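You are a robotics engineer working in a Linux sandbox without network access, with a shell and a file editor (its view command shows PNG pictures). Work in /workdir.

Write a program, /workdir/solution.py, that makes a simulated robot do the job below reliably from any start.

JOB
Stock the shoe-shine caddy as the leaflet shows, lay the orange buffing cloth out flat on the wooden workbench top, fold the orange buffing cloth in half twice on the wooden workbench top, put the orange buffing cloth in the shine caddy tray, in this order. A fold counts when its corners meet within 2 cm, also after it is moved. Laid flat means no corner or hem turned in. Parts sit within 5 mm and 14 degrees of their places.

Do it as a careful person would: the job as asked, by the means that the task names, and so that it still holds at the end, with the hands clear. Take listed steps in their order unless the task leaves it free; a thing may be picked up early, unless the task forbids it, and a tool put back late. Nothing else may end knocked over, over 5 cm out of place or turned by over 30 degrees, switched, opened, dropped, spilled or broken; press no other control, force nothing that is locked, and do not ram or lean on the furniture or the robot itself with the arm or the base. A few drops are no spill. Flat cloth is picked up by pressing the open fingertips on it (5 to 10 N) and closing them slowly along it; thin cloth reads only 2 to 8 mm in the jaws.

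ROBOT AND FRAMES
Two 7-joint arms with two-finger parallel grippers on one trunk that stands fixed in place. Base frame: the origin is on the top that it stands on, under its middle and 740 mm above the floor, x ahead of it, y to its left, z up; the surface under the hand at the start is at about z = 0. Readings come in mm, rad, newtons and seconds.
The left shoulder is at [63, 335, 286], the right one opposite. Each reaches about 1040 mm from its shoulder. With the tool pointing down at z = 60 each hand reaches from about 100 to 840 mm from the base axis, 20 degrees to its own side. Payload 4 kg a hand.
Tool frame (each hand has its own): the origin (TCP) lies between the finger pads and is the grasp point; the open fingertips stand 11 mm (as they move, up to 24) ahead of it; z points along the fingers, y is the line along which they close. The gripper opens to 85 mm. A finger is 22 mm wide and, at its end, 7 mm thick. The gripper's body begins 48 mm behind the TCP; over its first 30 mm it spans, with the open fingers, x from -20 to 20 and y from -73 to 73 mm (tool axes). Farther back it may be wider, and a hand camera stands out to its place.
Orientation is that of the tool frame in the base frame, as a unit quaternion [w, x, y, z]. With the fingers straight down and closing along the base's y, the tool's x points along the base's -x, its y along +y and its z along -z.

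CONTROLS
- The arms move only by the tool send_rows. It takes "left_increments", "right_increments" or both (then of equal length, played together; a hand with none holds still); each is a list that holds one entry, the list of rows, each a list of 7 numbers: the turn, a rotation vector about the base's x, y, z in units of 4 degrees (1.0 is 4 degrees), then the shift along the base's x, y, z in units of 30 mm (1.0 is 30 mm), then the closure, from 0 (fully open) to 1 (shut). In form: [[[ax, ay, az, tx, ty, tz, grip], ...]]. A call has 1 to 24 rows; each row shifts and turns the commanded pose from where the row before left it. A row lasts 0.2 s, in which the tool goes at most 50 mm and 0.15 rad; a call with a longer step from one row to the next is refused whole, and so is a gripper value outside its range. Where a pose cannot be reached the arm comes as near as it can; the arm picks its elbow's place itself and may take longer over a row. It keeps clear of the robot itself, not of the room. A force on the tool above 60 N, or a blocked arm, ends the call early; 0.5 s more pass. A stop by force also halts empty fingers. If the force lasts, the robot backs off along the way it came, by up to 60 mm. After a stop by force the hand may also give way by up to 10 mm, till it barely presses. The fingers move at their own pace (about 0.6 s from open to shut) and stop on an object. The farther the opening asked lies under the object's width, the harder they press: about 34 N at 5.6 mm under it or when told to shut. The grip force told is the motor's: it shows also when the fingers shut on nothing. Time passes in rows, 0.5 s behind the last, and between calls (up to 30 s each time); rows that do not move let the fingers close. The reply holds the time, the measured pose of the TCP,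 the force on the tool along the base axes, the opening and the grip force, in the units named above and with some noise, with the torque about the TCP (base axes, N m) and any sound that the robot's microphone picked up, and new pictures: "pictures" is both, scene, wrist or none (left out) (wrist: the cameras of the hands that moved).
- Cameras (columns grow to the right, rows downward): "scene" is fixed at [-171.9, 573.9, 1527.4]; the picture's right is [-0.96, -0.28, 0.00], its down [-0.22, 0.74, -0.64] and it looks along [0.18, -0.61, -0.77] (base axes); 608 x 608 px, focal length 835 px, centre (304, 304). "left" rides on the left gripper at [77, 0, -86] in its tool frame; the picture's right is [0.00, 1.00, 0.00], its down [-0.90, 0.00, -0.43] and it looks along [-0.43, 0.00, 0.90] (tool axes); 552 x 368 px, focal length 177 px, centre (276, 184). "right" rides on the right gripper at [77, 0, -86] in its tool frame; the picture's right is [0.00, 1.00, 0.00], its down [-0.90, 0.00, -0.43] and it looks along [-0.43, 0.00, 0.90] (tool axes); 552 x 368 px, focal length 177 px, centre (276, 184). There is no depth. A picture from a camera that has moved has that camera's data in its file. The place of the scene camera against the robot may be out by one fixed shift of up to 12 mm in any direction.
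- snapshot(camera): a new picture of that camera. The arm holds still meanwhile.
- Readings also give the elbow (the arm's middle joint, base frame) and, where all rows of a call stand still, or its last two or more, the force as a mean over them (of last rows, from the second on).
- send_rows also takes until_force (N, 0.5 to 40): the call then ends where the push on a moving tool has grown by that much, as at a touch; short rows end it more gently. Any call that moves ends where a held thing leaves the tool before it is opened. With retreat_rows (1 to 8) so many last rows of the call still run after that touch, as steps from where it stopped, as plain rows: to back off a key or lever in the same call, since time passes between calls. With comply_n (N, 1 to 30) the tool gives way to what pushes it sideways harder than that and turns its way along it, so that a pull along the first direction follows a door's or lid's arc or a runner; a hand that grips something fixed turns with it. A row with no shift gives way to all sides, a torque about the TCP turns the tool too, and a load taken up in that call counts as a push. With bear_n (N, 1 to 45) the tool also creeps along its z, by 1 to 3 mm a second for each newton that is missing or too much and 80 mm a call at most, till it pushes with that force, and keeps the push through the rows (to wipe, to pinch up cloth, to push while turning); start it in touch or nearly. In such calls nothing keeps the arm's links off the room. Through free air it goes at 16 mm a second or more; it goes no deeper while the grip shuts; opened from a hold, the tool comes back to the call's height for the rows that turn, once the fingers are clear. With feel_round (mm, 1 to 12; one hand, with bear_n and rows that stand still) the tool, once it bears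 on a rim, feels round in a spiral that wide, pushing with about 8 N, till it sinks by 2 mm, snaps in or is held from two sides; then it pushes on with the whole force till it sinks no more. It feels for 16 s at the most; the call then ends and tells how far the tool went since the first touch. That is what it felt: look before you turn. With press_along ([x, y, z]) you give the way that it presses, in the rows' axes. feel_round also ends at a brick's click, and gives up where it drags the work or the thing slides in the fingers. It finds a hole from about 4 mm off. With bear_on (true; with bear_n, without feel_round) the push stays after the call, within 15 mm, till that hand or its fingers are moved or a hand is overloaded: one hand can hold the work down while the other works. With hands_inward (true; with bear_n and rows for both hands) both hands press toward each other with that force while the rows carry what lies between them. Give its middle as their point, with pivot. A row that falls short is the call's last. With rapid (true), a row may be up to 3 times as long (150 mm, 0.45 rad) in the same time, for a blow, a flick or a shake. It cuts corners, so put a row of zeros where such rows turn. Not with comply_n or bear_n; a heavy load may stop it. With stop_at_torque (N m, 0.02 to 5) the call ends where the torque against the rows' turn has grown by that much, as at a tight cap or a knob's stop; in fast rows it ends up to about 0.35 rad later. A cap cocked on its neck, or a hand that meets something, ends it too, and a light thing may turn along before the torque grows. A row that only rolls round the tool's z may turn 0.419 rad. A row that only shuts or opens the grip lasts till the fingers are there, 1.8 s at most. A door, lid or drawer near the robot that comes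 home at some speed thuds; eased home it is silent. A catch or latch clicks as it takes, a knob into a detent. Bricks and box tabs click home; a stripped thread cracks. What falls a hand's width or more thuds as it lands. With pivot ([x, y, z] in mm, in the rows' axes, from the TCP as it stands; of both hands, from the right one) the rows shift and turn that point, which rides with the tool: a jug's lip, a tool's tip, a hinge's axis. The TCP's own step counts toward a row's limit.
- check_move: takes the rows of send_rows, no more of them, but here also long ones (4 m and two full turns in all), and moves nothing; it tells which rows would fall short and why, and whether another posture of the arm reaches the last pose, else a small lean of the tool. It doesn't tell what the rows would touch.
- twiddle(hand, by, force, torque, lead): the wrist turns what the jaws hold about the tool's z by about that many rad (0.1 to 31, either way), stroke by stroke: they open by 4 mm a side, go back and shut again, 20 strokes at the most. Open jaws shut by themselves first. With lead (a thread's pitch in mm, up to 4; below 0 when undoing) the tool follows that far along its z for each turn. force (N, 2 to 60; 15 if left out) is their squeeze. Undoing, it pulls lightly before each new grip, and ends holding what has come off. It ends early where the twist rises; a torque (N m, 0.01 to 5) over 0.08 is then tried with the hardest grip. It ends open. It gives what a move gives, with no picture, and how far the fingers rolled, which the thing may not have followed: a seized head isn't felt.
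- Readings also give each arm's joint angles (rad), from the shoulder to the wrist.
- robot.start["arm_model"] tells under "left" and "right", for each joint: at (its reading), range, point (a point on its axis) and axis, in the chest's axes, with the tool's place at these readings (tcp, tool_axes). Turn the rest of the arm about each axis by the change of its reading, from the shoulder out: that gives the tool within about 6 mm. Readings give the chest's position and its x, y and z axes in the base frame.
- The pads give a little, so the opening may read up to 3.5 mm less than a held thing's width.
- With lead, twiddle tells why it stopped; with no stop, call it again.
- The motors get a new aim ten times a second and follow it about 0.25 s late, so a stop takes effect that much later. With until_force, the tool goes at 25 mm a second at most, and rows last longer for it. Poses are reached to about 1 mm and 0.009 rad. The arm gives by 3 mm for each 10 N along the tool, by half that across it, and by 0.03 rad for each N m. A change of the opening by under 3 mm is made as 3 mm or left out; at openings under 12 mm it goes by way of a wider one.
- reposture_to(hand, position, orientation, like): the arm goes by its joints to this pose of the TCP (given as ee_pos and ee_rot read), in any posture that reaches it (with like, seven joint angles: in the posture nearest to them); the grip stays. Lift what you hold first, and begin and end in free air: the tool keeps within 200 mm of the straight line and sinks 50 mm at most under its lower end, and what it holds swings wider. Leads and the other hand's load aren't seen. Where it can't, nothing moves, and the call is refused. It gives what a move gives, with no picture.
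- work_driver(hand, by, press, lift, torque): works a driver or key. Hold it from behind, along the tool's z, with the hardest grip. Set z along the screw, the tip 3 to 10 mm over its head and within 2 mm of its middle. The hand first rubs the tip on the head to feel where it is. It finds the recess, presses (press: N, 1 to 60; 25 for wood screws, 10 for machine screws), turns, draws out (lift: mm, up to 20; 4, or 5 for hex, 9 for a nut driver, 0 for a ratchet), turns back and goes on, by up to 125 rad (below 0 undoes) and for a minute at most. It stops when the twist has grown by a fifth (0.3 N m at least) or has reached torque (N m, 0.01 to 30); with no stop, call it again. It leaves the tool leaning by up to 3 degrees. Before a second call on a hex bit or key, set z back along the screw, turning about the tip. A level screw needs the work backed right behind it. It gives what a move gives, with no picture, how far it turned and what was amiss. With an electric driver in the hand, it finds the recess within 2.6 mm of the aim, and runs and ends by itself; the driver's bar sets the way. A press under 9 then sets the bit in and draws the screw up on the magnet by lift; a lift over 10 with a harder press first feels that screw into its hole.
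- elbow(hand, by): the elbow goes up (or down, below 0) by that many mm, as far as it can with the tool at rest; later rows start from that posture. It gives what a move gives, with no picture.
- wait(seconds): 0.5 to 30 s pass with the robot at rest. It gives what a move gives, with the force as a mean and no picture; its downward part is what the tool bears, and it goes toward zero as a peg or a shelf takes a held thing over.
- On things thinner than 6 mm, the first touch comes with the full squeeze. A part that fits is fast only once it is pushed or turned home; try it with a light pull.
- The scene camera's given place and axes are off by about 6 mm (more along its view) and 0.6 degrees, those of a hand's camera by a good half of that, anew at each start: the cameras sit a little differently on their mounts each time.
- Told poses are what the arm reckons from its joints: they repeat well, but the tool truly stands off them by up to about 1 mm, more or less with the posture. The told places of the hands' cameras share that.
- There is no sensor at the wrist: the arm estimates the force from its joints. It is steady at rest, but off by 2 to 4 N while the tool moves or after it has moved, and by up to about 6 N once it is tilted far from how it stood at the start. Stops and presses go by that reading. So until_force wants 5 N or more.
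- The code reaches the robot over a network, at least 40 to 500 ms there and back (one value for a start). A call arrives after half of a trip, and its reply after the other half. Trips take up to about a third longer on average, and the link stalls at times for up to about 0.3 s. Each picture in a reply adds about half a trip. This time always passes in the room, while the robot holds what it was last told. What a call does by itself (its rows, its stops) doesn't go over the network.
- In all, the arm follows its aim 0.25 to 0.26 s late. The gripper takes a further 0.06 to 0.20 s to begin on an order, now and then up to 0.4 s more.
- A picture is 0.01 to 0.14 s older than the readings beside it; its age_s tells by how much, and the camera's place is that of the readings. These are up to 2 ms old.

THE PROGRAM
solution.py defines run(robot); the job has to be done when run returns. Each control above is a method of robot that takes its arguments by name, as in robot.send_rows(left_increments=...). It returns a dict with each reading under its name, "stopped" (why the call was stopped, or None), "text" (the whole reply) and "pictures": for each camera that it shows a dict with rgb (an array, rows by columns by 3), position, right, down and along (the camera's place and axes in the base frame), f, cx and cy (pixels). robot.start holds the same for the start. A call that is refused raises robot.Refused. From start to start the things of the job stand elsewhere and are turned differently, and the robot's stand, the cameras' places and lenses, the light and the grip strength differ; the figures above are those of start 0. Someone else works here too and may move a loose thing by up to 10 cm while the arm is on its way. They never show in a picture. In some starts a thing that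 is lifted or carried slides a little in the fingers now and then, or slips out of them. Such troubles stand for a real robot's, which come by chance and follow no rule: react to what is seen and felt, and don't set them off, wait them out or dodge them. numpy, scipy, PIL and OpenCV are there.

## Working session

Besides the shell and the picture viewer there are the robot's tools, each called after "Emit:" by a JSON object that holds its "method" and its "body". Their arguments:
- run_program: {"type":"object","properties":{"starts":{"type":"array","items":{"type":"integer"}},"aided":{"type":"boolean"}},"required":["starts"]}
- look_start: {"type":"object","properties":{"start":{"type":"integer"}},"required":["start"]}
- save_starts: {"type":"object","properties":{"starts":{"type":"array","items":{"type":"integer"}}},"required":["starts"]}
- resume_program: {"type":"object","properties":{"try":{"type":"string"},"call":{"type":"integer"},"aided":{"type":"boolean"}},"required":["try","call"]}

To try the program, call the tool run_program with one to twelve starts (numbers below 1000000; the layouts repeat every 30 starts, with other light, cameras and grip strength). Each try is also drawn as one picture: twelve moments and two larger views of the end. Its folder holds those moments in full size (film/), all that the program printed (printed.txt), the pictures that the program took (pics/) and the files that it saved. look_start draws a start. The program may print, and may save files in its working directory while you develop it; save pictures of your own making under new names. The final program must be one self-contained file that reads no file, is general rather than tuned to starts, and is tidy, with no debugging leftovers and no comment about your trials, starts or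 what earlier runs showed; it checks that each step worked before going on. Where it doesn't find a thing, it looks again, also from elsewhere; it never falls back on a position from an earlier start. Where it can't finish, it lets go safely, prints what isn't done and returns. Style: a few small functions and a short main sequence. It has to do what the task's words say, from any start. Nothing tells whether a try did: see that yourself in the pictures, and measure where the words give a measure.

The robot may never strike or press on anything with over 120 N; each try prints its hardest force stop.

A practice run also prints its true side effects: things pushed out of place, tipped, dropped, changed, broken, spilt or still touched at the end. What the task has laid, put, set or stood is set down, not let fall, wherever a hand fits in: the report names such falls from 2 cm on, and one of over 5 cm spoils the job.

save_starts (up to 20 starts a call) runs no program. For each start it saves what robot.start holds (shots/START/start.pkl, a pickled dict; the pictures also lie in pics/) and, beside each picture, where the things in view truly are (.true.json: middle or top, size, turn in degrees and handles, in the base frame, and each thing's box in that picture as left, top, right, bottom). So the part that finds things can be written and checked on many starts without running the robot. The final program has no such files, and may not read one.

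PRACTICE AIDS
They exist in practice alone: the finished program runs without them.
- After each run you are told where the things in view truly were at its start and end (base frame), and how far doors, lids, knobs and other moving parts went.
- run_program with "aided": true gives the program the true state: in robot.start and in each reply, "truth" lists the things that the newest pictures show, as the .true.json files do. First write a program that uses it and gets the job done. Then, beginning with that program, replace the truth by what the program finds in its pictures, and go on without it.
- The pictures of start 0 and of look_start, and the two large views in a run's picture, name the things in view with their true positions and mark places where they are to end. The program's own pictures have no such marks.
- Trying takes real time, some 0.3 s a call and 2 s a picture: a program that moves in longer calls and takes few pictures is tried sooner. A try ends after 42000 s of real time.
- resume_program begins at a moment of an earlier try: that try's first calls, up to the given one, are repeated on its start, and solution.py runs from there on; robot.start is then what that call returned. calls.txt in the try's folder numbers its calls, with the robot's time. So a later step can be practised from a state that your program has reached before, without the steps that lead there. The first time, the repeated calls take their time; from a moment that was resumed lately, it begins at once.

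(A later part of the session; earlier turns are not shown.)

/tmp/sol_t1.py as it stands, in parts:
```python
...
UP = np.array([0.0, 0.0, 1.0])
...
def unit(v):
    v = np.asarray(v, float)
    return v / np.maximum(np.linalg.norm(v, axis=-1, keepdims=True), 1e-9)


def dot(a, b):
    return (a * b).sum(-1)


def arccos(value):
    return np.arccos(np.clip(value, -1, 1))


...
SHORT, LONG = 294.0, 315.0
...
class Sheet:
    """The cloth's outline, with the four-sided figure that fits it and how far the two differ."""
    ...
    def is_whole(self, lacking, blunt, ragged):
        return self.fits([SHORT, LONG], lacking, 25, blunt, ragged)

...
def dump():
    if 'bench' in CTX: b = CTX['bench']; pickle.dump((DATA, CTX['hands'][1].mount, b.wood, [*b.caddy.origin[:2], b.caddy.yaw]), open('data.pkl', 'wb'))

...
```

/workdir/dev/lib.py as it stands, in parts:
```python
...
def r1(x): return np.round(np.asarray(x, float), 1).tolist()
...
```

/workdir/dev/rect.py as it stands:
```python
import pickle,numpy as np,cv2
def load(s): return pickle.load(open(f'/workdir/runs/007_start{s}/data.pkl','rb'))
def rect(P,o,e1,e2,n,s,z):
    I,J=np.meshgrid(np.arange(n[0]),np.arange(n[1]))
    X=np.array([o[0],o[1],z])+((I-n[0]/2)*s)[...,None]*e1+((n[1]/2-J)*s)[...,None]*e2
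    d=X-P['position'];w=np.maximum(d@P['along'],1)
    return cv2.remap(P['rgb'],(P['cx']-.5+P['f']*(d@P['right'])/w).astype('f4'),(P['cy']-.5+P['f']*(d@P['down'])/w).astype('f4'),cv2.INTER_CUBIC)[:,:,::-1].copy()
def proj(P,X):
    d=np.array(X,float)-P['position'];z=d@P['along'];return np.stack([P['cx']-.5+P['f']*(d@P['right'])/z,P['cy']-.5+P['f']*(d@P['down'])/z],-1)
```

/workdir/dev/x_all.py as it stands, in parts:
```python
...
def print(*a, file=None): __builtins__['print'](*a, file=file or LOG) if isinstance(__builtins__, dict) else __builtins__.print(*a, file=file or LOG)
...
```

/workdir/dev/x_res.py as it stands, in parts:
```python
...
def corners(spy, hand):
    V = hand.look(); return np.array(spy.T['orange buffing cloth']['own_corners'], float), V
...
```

```bash
cd /workdir/dev; cat > a76.py <<'E'
from lib import *
X=[];RAW=[]
for run in ('045','057','058','066','068'):
  for d in sorted(glob.glob(f'/workdir/runs/{run}_start*')):
    try: D=pickle.load(open(d+'/data.pkl','rb'))[0]
    except Exception: continue
    for e in D:
        if e['tag']!='flat' or 'ring' not in e: continue
        S=Sheet(e['ring'])
        if S.is_whole(35,30,26): RAW.append((d,e['ring'],e['K'],e['open']))
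pickle.dump(RAW,open('/tmp/raw76.pkl','wb')); print(len(RAW))
E
python3 a76.py; cat > a77.py <<'E'
from lib import *
RAW=pickle.load(open('/tmp/raw76.pkl','rb')); X=[]; P=[]
def fit(p): return p.mean(0),unit(p[len(p)//2:].mean(0)-p[:len(p)//2].mean(0))
for d,ring,K,op in RAW:
    S=Sheet(ring); outs=unit(S.corners-S.middle); idx=(ring@outs.T).argmax(0); tips=ring[idx]
    L=np.linalg.norm(np.roll(tips,-1,0)-tips,axis=1); lack=min((np.tile(p,2)-L for p in permutations([SHORT,LONG])),key=np.linalg.norm)
    for k in range(4):
        out=outs[k]; j=np.linalg.norm(K-S.corners[k],axis=1).argmin(); r=np.roll(ring,-idx[k],0); f=dict(blunt=S.blunt[k],lack=max(lack[k],lack[k-1]),lsum=lack[k]+lack[k-1],flack=max(S.lacking[[k,k-1]]))
        depth=(r[0]-r)@out
        for a,b in ((8,25),(10,35),(12,45)):
            (p,u),(q,v)=fit(r[a:b]),fit(r[-a:-b:-1]); c=p+u*np.cross(q-p,v)[2]/np.cross(u,v)[2]; f[f'loc{b}']=np.linalg.norm(ring-c,axis=1).min(); f[f'ang{b}']=np.degrees(arccos(u@v))
        for h in (4,6,9,13,20): f[f'area{h}']=abs(np.sum(np.maximum(h-depth,0)*(np.roll(r,-1,0)-np.roll(r,1,0))[:,:2].dot(np.cross(UP,out)[:2])/2))/h**2
        for n in (4,6,9,12): f[f'op{n}']=np.degrees(min(arccos(unit(r[i+n]-r[i])@unit(r[i-n]-r[i])) for i in range(-12,13)))
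        X.append((np.linalg.norm((r[0]-K[j])[:2]),(r[0]-K[j])[:2]@out[:2],K[j,2],f)); P.append((r,K[j],out))
D=np.array([x[:3] for x in X]); good=(D[:,0]<6)&(D[:,2]<12); bad=(D[:,1]>6)&(D[:,0]>8)
print(len(X),good.sum(),bad.sum(),np.histogram(D[:,1],[-20,-4,-2,0,2,4,6,8,10,14,20,99])[0])
for n in X[0][3]:
    v=np.array([x[3][n] for x in X]); print(n,r1(np.percentile(v[good],[50,90,97])),r1(np.percentile(v[bad],[3,10,50])),'miss at 10%/3% alarm',*[round(100*(v[bad]<np.percentile(v[good],q)).mean()) for q in (90,97)])
E
python3 a77.py
```

```text
343
1372 681 137 [760 269  98  59  18  24  28  31  30  23  31]
blunt [5.1, 9.4, 11.9] [2.7, 6.3, 15.1] miss at 10%/3% alarm 18 28
lack [18.6, 33.0, 40.7] [19.5, 21.5, 32.0] miss at 10%/3% alarm 53 72
lsum [30.2, 51.4, 61.5] [28.7, 33.1, 49.9] miss at 10%/3% alarm 54 80
flack [11.2, 25.0, 30.3] [3.6, 5.4, 17.5] miss at 10%/3% alarm 74 88
loc25 [3.2, 6.4, 8.5] [0.6, 1.4, 6.4] miss at 10%/3% alarm 50 58
ang25 [90.5, 99.1, 103.2] [78.5, 83.5, 100.3] miss at 10%/3% alarm 45 58
loc35 [3.1, 6.3, 9.0] [0.9, 1.5, 11.0] miss at 10%/3% alarm 36 43
ang35 [90.9, 96.7, 101.4] [84.0, 86.6, 94.3] miss at 10%/3% alarm 58 69
loc45 [3.5, 6.8, 9.5] [1.6, 3.0, 11.9] miss at 10%/3% alarm 25 34
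ang45 [90.9, 94.9, 99.3] [84.0, 86.8, 92.8] miss at 10%/3% alarm 64 77
area4 [2.4, 3.0, 3.6] [2.4, 2.5, 4.6] miss at 10%/3% alarm 20 31
area6 [2.0, 2.4, 3.0] [1.9, 2.1, 4.1] miss at 10%/3% alarm 15 28
area9 [1.7, 2.0, 2.5] [1.7, 1.9, 3.4] miss at 10%/3% alarm 15 25
area13 [1.5, 1.8, 2.1] [1.5, 1.6, 2.8] miss at 10%/3% alarm 15 22
area20 [1.3, 1.5, 1.7] [1.4, 1.5, 2.2] miss at 10%/3% alarm 15 21
op4 [123.2, 136.7, 142.9] [119.3, 124.8, 141.8] miss at 10%/3% alarm 29 58
op6 [112.4, 123.6, 131.9] [110.7, 114.5, 134.5] miss at 10%/3% alarm 17 36
op9 [104.6, 115.7, 124.0] [104.6, 110.7, 131.4] miss at 10%/3% alarm 15 27
op12 [100.8, 110.2, 117.3] [100.9, 105.6, 129.6] miss at 10%/3% alarm 15 24
```

```bash
cd /workdir; wc -l dev/p*.py dev/x_exp.py solution.py
```

```text
    18 dev/p0_head.py
   177 dev/p1_view.py
   302 dev/p2_arm.py
   352 dev/p3_find.py
   232 dev/p4_stock.py
    59 dev/p4b_leaflet.py
   752 dev/p5_cloth.py
    45 dev/p6_main.py
    13 dev/pics.py
    54 dev/x_exp.py
  1845 solution.py
  3849 total
```

```bash
cd /workdir; cat dev/p5_cloth.py | sed -n 1,420p
```

```text
# ---------------------------------------------------------------- seeing the cloth

SHORT, LONG = 294.0, 315.0
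CLOTH = (SHORT * LONG) ** 0.5
SHARP = 9.5  # a corner of which more than this is missing from the outline is turned in
RAISED = 14.0  # a corner that stands higher than this is curled
PATIENCE = 7000  # seconds after which no new try at the cloth is begun
FOUR_LAYERS = 3.6  # the shut fingers read more than this on four layers, and less on three


def cloth_outline(view, bench):
    """The largest orange patch on the bench or in the tray, as evenly spaced points that run anticlockwise round it."""
    image = ((view.tones - bench.wood) @ np.float32([1, 0.6, 0, 0])) * view.free
    for z in (3, 24):
        orange = cv2.GaussianBlur(view.at(image, PLAN.points + UP * (z - 3)), (0, 0), 0.6) * bench.top
        mask = largest_patch(ndimage.binary_opening(orange > 0.3, iterations=6))
        if mask.sum() * PLAN.cell ** 2 < 0.05 * CLOTH ** 2:
            return None
        if not in_caddy(bench.caddy, PLAN.points[mask].mean(0)):
            break
    mask = largest_patch(ndimage.binary_opening(orange > (0.42 + z / 150) * np.median(orange[mask]), iterations=2))
    contour = max(cv2.findContours(mask.astype(np.uint8), cv2.RETR_EXTERNAL, cv2.CHAIN_APPROX_NONE)[0], key=len)
    ring = PLAN.place(ndimage.gaussian_filter1d(contour[:, 0].astype(float), 1.0, axis=0, mode='wrap'))
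    run = np.r_[0, np.cumsum(np.linalg.norm(np.roll(ring, -1, 0) - ring, axis=1))]
    even = np.arange(0, run[-1], 2.0)
    ring = np.stack([np.interp(even, run[:-1], ring[:, k], period=run[-1]) for k in range(3)], 1)
    return ring if area_of(ring) > 0 else ring[::-1]


def area_of(ring):
    return np.cross(ring, np.roll(ring, -1, 0))[:, 2].sum() / 2


def tips_of(ring):
    """The outline's points that stick out: the index of each, its inward bearing and its odds of being a corner."""
    def opening(near, far):
        ahead, behind = np.roll(ring, -far, 0) - np.roll(ring, -near, 0), np.roll(ring, far, 0) - np.roll(ring, near, 0)
        return np.arctan2(np.cross(ahead, behind)[:, 2], dot(ahead, behind)) % (2 * np.pi), ahead

    sharp, (wide, ahead) = opening(0, 12)[0], opening(4, 16)
    odds = 2.5 - 1.6 * np.maximum(sharp, 1.6) + 0.3 * np.exp(-((wide - np.pi / 2) / 0.4) ** 2)
    picks = np.flatnonzero((sharp == ndimage.minimum_filter1d(sharp, 21, mode='wrap')) & (sharp < max(2.6, sharp.min() + 0.1)))
    return [(k, bearing(ahead[k]) + wide[k] / 2, odds[k]) for k in picks]


def hem_odds(ring, first, last):
    """The log odds that two tips are the corners of one hem: best if they are sharp and a long straight edge joins them."""
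    edge = min((np.roll(ring, -i, 0)[:(j - i) % len(ring) + 1] for i, j in permutations((first[0], last[0]))), key=len)
    length, bent = np.linalg.norm(edge[-1] - edge[0]), np.ptp(edge @ np.cross(UP, unit(edge[-1] - edge[0])))
    return first[2] + last[2] + min(length, 290) / 80 - max(length - LONG - 3, 0) / 10 - 0.9 * np.log(bent + 3) - 9 * (length < 160)


def side_of(ring, a, b, reach):
    """The straight line, as a point and a direction, that the outline follows from near a to near b."""
    way = unit(b - a)
    share, off = (ring - a) @ way / np.linalg.norm(b - a), (ring - a) @ np.cross(UP, way)
    near = ring[(abs(off) < reach) & (abs(share - 0.5) < 0.42)]
    if len(near) < 15:
        return a, way
    return near.mean(0), np.linalg.svd(near - near.mean(0), full_matrices=False)[2][0]


class Sheet:
    """The cloth's outline, with the four-sided figure that fits it and how far the two differ."""

    def __init__(self, ring):
        corners = np.array([at_height(p, 3) for p in cv2.boxPoints(cv2.minAreaRect(ring[:, :2].astype(np.float32)))])
        corners = corners if area_of(corners) > 0 else corners[::-1]
        for reach in (30, 14, 8):
            sides = [side_of(ring, corners[k - 1], corners[k], reach) for k in range(4)]
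            corners = np.array([p + d * np.cross(q - p, e)[2] / (np.cross(d, e)[2] + 1e-9)
                                for (p, d), (q, e) in zip(sides, sides[1:] + sides[:1])])
        edges = np.roll(corners, -1, 0) - corners
        self.ring, self.corners, self.middle = ring, corners, ring.mean(0)
        self.share, self.sides = area_of(ring) / CLOTH ** 2, np.linalg.norm(edges, axis=1)
        self.blunt = np.linalg.norm(ring - corners[:, None], axis=-1).min(1)
        off = abs(np.cross(unit(edges), ring[:, None] - corners)[..., 2])
        self.ragged = np.array([off[off.argmin(1) == k, k].max(initial=0) for k in range(4)])
        self.lacking = self.short_of([SHORT, LONG])
        self.flaws = self.lacking + 2 * np.maximum(self.ragged - 7, 0)

    def short_of(self, size):
        return min((np.tile(pair, 2) - self.sides for pair in permutations(size)), key=np.linalg.norm)

    def fits(self, size, under, over, blunt, ragged):
        """Whether the outline is a rectangle of that size, within these limits."""
        lacking = self.short_of(size)
        return -over < lacking.min() and lacking.max() < under and self.blunt.max() < blunt and self.ragged.max() < ragged

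    def is_whole(self, lacking, blunt, ragged):
        return self.fits([SHORT, LONG], lacking, 25, blunt, ragged)

    def is_spread(self):
        return self.is_whole(80, 48, 45)

    def is_flat(self):
        return self.is_whole(14, SHARP, 11)

    def side(self, k):
        return self.corners[[k, (k + 1) % 4]]

    def axis(self, way, diagonal=False):
        """The back and the front end of the middle line or diagonal that reaches farthest that way."""
        ends = self.corners if diagonal else (self.corners + np.roll(self.corners, 1, 0)) / 2
        return max(((ends[k - 2], ends[k]) for k in range(4)), key=lambda pair: (pair[1] - pair[0]) @ way)

    def misfit(self, middle, way, diagonal):
        """How far the cloth is from lying there with such an axis."""
        back, front = self.axis(way, diagonal)
        return np.linalg.norm((self.middle - middle)[:2]) + 100 * np.linalg.norm(unit(front - back) - way)

    def length(self, way):
        return np.linalg.norm(np.subtract(*self.axis(way)))


def look_down(hands, bench, point, height):
    """Takes a picture with the right hand's camera that high over the point."""
    left, right = hands
    turns = np.arange(-2, 3) * np.pi / 4
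    rot = turn(LEANS)[:, None] @ pointing(bearing(right.shoulder - point) + turns)
    pos = at_height(point, height) - rot @ [162 - height / 4, 0, -86]
    merit = np.minimum(right.room(pos, rot, OPEN, bench.solids + [left.at_rest()]), 20) * 3
    best = np.unravel_index((merit - 100 * abs(rot[..., 2, 0]) - 20 * abs(rot[..., 2, 1]) - 4 * abs(turns)).argmax(), merit.shape)
    take_places(hands, {right: (pos[best], rot[best])})
    return right.look()


def find_cloth(hands, bench, guess, height=525):
    """Looks down on the cloth from over its middle."""
    others = [bench.middle + bench.frame.axes @ [u, v, 0] for u, v in ((0, 0), (0, -200), (300, -200))]
    for _ in range(6):
        ring = cloth_outline(look_down(hands, bench, guess, height), bench)
        if ring is not None and np.linalg.norm((ring.mean(0) - guess)[:2]) < 70:
            return Sheet(ring)
        if ring is None and not others:
            break
        guess = others.pop(0) if ring is None else ring.mean(0)
    raise Unfinished('the cloth is not to be seen')


def measure_brink(hands, bench):
    """Gives the left hand a resting place well away from the brink, and measures the bench's edge there from close by."""
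    left, brink = hands[0], bench.brink
    rests = [(at_height(left.shoulder + 320 * heading(angle), 430), pointing(angle + 2.17)) for angle in np.radians([-90, -60, -30])]
    left.rest = max(rests, key=lambda rest: 20 * min(left.room(*rest, OPEN, bench.solids), 10) + min(
        np.linalg.norm((rest[0] - place)[:2]) for place in (brink.origin, bench.middle)))
    view, edge = look_down(hands, bench, brink.world([-40, 0, 0]), 420), line([0, -80, 0], [0, 80, 0], 40)
    (by,), _ = fit_edges(lambda x: [view.drawn(placed(edge, brink.axes, brink.world([x[0], 0, 0])))], [0], [20], [view.edges], (9, 4, 2))
    note('brink', bench.caddy.local(brink.world([by, 0, 0])), _)
    bench.brink = Frame(*brink.world([by, 0, 0])[:2], brink.yaw)


# ---------------------------------------------------------------- carrying the cloth

class Pinch:
    """A place to pinch: the point where the ridge comes to stand, its bearing and the opening to start from.

    Slant is the angle between the ridge and the cloth's trail when it is laid; leeway lists other turns that will do.
    With a sweep, one finger stays put and the other comes to it in that direction.
    """

    def __init__(self, point, ridge, gap, slant=np.pi / 2, leeway=(), sweep=0 * UP, level=0):
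        self.point, self.ridge, self.gap = at_height(point, level + 1), ridge, gap
        self.slant, self.turns, self.sweep = slant, np.r_[0, leeway], sweep

    def moved(self, old, new):
        """The same pinch once the cloth has gone from one frame to another."""
        return Pinch(new.world(old.local(self.point)), self.ridge + new.yaw - old.yaw, self.gap, self.slant, self.turns[1:])


class Carry:
    """A way to move the cloth: each hand's poses, from over its pinch, through the pinch, along its track."""

    def __init__(self, merit, *holds):
        self.merit, self.gap = merit, holds[0][1].gap
        self.poses = {hand: (pos, rot) for hand, _, pos, rot in holds}
        self.still = {hand: np.sign(rot[1, :, 1] @ pinch.sweep) for hand, pinch, _, rot in holds}
        self.lane, self.size, self.taut, self.pressed = None, None, False, False

    def at(self, k, up=0.0):
        return {hand: (pos[k] + UP * up, rot[k]) for hand, (pos, rot) in self.poses.items()}

    def rest(self, first):
        return [self.at(k) for k in range(first, len(next(iter(self.poses.values()))[0]))]

    def span(self, k):
        (a, _), (b, _) = self.poses.values()
        return np.linalg.norm(a[k] - b[k])

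    def widen(self, by, first):
        (a, _), (b, _) = self.poses.values()
        step = unit((a - b)[first:] * [1, 1, 0]) * by / 2
        a[first:] += step
        b[first:] -= step


def pinch_poses(hand, pinch, solids):
    """The poses in which the fingertips can stand on the cloth: their yaws, places, axes and merits."""
    turns, halves, pitches = np.array(list(product(pinch.turns, (0, np.pi), np.linspace(-0.6, 0.6, 7)))).T
    yaws = pinch.ridge + turns + halves
    rot = pointing(yaws, pitches)
    pos = pinch.point - pinch.gap / 2 * pinch.sweep - tip_ahead(pinch.gap) * rot[..., 2] + times(11 * abs(np.sin(pitches)) + 1, UP)
    room = np.min([hand.room(pos + UP * up, rot, pinch.gap, solids) for up in (0, 80)], axis=0)
    merit = np.minimum(room, 25) - 50 * abs(pitches) - 25 * abs(turns)
    return [values[room > 6] for values in (yaws, pos, rot, merit)]


def holds_for(hand, pinch, track, solids, other=None):
    """A hand's best ways to pinch and then to follow a track (points, and the cloth's turns and leans there).

    On a track with leans the hand moves as one with the cloth. On others it leans to gain room, also from the other
    hand, whose pinch and track are then given.
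    """
    firm = len(track) > 2
    points, others = (np.r_[[at_height(job[0].point, HOVER)], job[1][0]] for job in ((pinch, track), other or (pinch, track)))
    yaws, pos, rot, merit = pinch_poses(hand, pinch, solids + [hand_over(other[0].point)] if other and not firm else solids)
    if not len(yaws):
        return pos, rot, merit
    wanted = pointing(yaws[:, None] + np.r_[0, track[1]])
    _, rots, room = hand.eased(points, wanted, solids + [hand_over(others[:, None, None])] if other else solids, tip_ahead(0), 20)
    if firm:
        rots[:, 1:] = wanted[:, 1:] = turn(track[2]) @ turn(times(track[1], UP)) @ rot[:, None]
        room = hand.room(points - tip_ahead(0) * rots[..., 2], rots, 20, solids)
    leaning, room = arccos(dot(rots[..., 2], wanted[..., 2])), room.min(1)
    pos, rot = np.insert(points - tip_ahead(0) * rots[..., 2], 1, pos, axis=1), np.insert(rots, 1, rot, axis=1)
    swivel, twist = abs(np.diff(hand.posture(pos, rot)[1][..., [4, 6]], axis=1)).T
    merit = merit + np.minimum(room, 25) - 20 * (leaning.mean(1) + leaning[:, -1]) - 6 * firm * swivel.sum(0)
    merit = np.where((room > 5) & (twist.max(0) < np.pi), merit, -np.inf)
    best = [k for k in np.argsort(-merit) if merit[k] > -np.inf and (firm or merit[k] == merit[yaws == yaws[k]].max())]
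    return pos[best], rot[best], merit[best]


def hand_over(point):
    return Solid(point + UP * 230, [60, 0, 170])


def carries_for(hands, pinches, tracks, solids):
    """The ways in which one hand for each pinch can take it along its track."""
    jobs, found, gap = list(zip(pinches, tracks)), [], pinches[0].gap
    if len(jobs) == 1:
        return [Carry(merit, (hand, pinches[0], pos, rot)) for hand in hands for pos, rot, merit in zip(
            *holds_for(hand, *jobs[0], solids + [other.at_rest() for other in hands if other is not hand]))]
    for first, second in (hands, hands[::-1]):
        if unit(first.shoulder - second.shoulder) @ unit(tracks[0][0][-1] - tracks[1][0][-1]) < -0.3:
            continue
        a = holds_for(first, *jobs[0], solids, jobs[1])
        b = holds_for(second, *jobs[1], solids, jobs[0]) if len(a[2]) else a
        if len(b[2]):
            room = apart(first.balls(a[0][:, None], a[1][:, None], gap), second.balls(b[0], b[1], gap)).min(-1)
            merit = a[2][:, None] + b[2] + 0.6 * np.minimum(room, 70)
            i, j = np.unravel_index(np.where(room > 15, merit, -np.inf).argmax(), merit.shape)
            if room[i, j] > 15:
                found.append(Carry(merit[i, j], (first, pinches[0], a[0][i], a[1][i]), (second, pinches[1], b[0][j], b[1][j])))
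    return found


def touches_for(hands, pinches, solids):
    return carries_for(hands, pinches, [(pinch.point[None] + 60 * UP, [0]) for pinch in pinches], solids)


def lanes_on(bench, ahead, turns, shifts=(0, -50, 50)):
    """Places to lay cloth, as (merit, frame): it is drawn in along the frame's x and its held edge ends at the origin."""
    return [(-abs(by) / 5, Frame(*(bench.middle + ahead * heading(yaw) + by * bench.frame.axes[:, 1])[:2], yaw))
            for yaw in bench.frame.yaw + np.radians(turns) for by in shifts]


def trailing(hang, drop, roll=0.0):
    """The way that lays hanging cloth out flat, as rows of place along the lane, height and roll of the hands.

    The hem touches down at a glancing angle. Rolling the fingers back keeps the lower layers from landing short.
    """
    return np.array([[-hang - 90, hang + 14, roll], [-0.95 * hang - 15, 0.92 * hang - 6, roll], [-0.5 * hang - 15, 0.45 * hang, roll],
                     [-25, 28, roll], [0, drop, roll]])


def tracks_to(lane, pinches, laying):
    """How the pinches, the left one first, lift the cloth and lay it in the lane; and how far it swings."""
    leans = times(np.r_[0, 0, laying[0, 2] / 2, laying[:, 2]], lane.axes[:, 1])
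    laying, left, right = lane.world(laying[:, [0, 2, 1]] * [1, 0, 1]), pinches[0].point, pinches[-1].point
    middle, over, high = at_height((left + right) / 2, 0), at_height(laying[0], 0), UP * (laying[0, 2] + 10)
    centres = np.r_[[middle + 40 * UP, middle + high, (middle + over) / 2 + high], laying]
    shares, tracks = np.interp(np.arange(len(centres)), [1, 3], [0, 1]), []
    swung = wrapped(lane.yaw + np.pi / 2 - bearing(left - right)) if len(pinches) == 2 else 0
    for side, pinch in zip((1, -1), pinches):
        turned = swung + wrapped(lane.yaw + np.pi + side * pinch.slant - pinch.ridge - swung)
        across = np.linalg.norm(left - right) * heading(lane.yaw + np.pi / 2 + (shares - 1) * swung)
        tracks.append((centres + side * across / 2, shares * turned, leans)[:2 + leans.any()])
    return tracks, swung


def carries_to(lanes, hands, pinches, laying, bench):
    """The ways to lay the cloth in these lanes. Of two pinches, the first ends on the left."""
    found = []
    for merit, lane in lanes if all(bench.brink.local(pinch.point)[0] < -30 for pinch in pinches) else []:
        tracks, swung = tracks_to(lane, pinches, laying)
        for carry in carries_for(hands, pinches, tracks, bench.solids) if abs(swung) < (1.2 if laying[0, 2] else 2.2) else []:
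            carry.merit, carry.lane = carry.merit + merit - 8 * abs(tracks[0][1][-1]), lane
            found.append(carry)
    return found


def get_ready(hands, carries):
    """Takes the hands over the pinches of the best carry that the arms can follow, and returns it."""
    for carry in sorted(carries, key=lambda carry: -carry.merit)[:8]:
        if take_places(hands, carry.at(0)) and can_move(*carry.rest(1)):
            return carry
    return None


def holds_cloth(hand):
    return hand.opening == 0 and 0.6 < hand.gap < 25


def press_on(carry, force=8):
    """Sets the fingertips on the cloth. Returns whether they got there."""
    for hand in carry.poses:
        hand.opening = carry.gap
    return move(carry.at(1, up=80), carry.at(1, up=25), carry.at(1, up=10), carry.at(1, up=4)) and grip(list(carry.poses), carry.gap, rows=4, bear_n=force)


def stroke(carry, opening, force, roll=0 * UP, onward=0 * UP, outward=0):
    """Opens or shuts fingers that press on the cloth.

    Meanwhile a hand may roll about the fingertip that stays put, or two hands may go onward and away from each other.
    """
    paths, gaps, middle = {}, {}, np.mean([hand.pos for hand in carry.poses], axis=0)
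    for hand, still in carry.still.items():
        shares = np.linspace(0, 1, int(abs(opening - hand.opening) / 6) + 2)[1:]
        gaps[hand] = hand.opening + shares * (opening - hand.opening)
        aside = times(shares, still * (hand.opening - opening) / 2 * hand.rot[:, 1] + onward + outward * unit(at_height(hand.pos - middle, 0)))
        ahead = times(np.maximum(tip_ahead(hand.opening) - tip_ahead(gaps[hand]), 0), hand.rot[:, 2])
        pivot = hand.pos + hand.rot @ [0, -still * hand.opening / 2, tip_ahead(hand.opening)]
        paths[hand] = [(pivot + by @ (pos - pivot), by @ hand.rot) for pos, by in zip(hand.pos + aside + ahead, turn(times(shares, roll)))]
    return send(paths, gaps, bear_n=force)


def lift_off(hands):
    """Lifts fingertips that have stroked the cloth apart. They come back a little, since stretched cloth clings to them."""
    shift(hands, 7 * UP, step=4)
    middle, opening, shares = np.mean([hand.pos for hand in hands], axis=0), hands[0].opening, np.linspace(0.2, 1, 5)
    gaps = np.maximum(opening - 22 * shares, min(opening, 34))
    send({hand: [(hand.pos + UP * (5 * share + tip_ahead(gap) - tip_ahead(opening)) + 14 * share * (not opening) * unit(middle - hand.pos),
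                  hand.rot) for share, gap in zip(shares, gaps)] for hand in hands}, {hand: gaps for hand in hands})
    shift(hands, 24 * UP, step=8)


def pinch_up(carry):
    """Presses the open fingertips on the cloth, shuts them and lifts a little."""
    if press_on(carry):
        stroke(carry, 0, 8)
        shift(carry.poses, UP * 15, step=10)


def tauten(carry):
    """Draws the hands apart till the cloth between them is straight, and widens the rest of the carry to match."""
    a, b = carry.poses
    way, before, slack = unit((a.pos - b.pos) * [1, 1, 0]), a.force - b.force, 300 - carry.span(5)
    move({a: (a.pos + way * slack / 2, a.rot), b: (b.pos - way * slack / 2, b.rot)}, step=2.5, until_force=7)
    pull = max(0.0, (before - a.force + b.force) @ way / 2)
    carry.widen((a.pos - b.pos) @ way - carry.span(5) - 0.6 * pull, 5)


def lay_down(carry):
    """Pinches the cloth, lifts it, lets it come to rest, lays it and lets go. Returns whether it stayed in hand."""
    hands = list(carry.poses)
    pinch_up(carry)
    note('carry', carry)
    if carry.taut:
        carry.widen(min(230 - carry.span(5), 0), 3)
    done = all(holds_cloth(hand) for hand in hands) and move(*carry.rest(2)[:4], step=28)
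    for hand in hands * done:
        hand.raise_elbow()
    if done and carry.taut:
        tauten(carry)
    done = done and move(*[carry.at(5)] * 6)
    note('hang', carry)
    done = done and move(*carry.rest(6), step=16)
    if not done and any(holds_cloth(hand) and hand.pos[2] > 70 for hand in hands):
        move(*carry.rest(2)[-2:], step=24)
    note('laid', carry)
    if done and carry.pressed and move(carry.at(-1, up=-6)) and grip(hands, 0, rows=4, bear_n=6) and stroke(carry, carry.gap + 8, 6):
        lift_off(hands)
    else:
        grip(hands, 36, 3)
        shift(hands, UP * 36, step=12)
    note('open', carry)
    return done


# ---------------------------------------------------------------- spreading, folding and putting away

def corner_pinches(sheet, pair, flip, deeper):
    """Pinches on two tips of the outline, first the one that is to end on the left."""
    a, b = (Pinch(sheet.ring[k] + (28 + deeper) * heading(inward), inward, 48 + 1.5 * deeper, np.pi / 4 + flip * np.pi / 2, (-0.5, 0.5))
            for k, inward, _ in pair)
    return (b, a) if (np.cross(a.point - b.point, heading(a.ridge) + heading(b.ridge))[2] > 0) == flip else (a, b)


def spreads(hands, bench, sheet, held, deeper, flip=False):
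    """The ways to hang the cloth up by two likely corners, other than those last held, and lay it out, perhaps flipped.

    If the best two are out of reach, places are preferred that bring them within it.
    """
    def worth(pair):
        again = sum(np.linalg.norm((sheet.ring[tip[0]] - point)[:2]) < 60 for tip in pair for point in held)
        return 100 * (hem_odds(sheet.ring, *pair) - 0.3 * again ** 2)

    found, wanted = [], None
    for pair in sorted(combinations(tips_of(sheet.ring), 2), key=worth, reverse=True)[:4]:
        if worth(pair) < -170 or found and worth(pair) + 150 < max(carry.merit for carry in found):
            break
        (left, right), lanes = corner_pinches(sheet, pair, flip, deeper), lanes_on(bench, 130, (90, -90))
        if wanted and not flip:
            now = Frame(*(left.point + right.point)[:2] / 2, bearing(left.point - right.point) - np.pi / 2)
            lanes += [(merit + 60, lane) for merit, lane in lanes + lanes_on(bench, 130, (60, -60, 120, -120), (0, -70))
                      if touches_for(hands, [pinch.moved(now, lane) for pinch in wanted], bench.solids)]
        for carry in carries_to(lanes, hands, [left, right], trailing(280, 22 if flip else 14), bench):
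            carry.merit, carry.taut, carry.pressed = carry.merit + worth(pair), True, not flip
```

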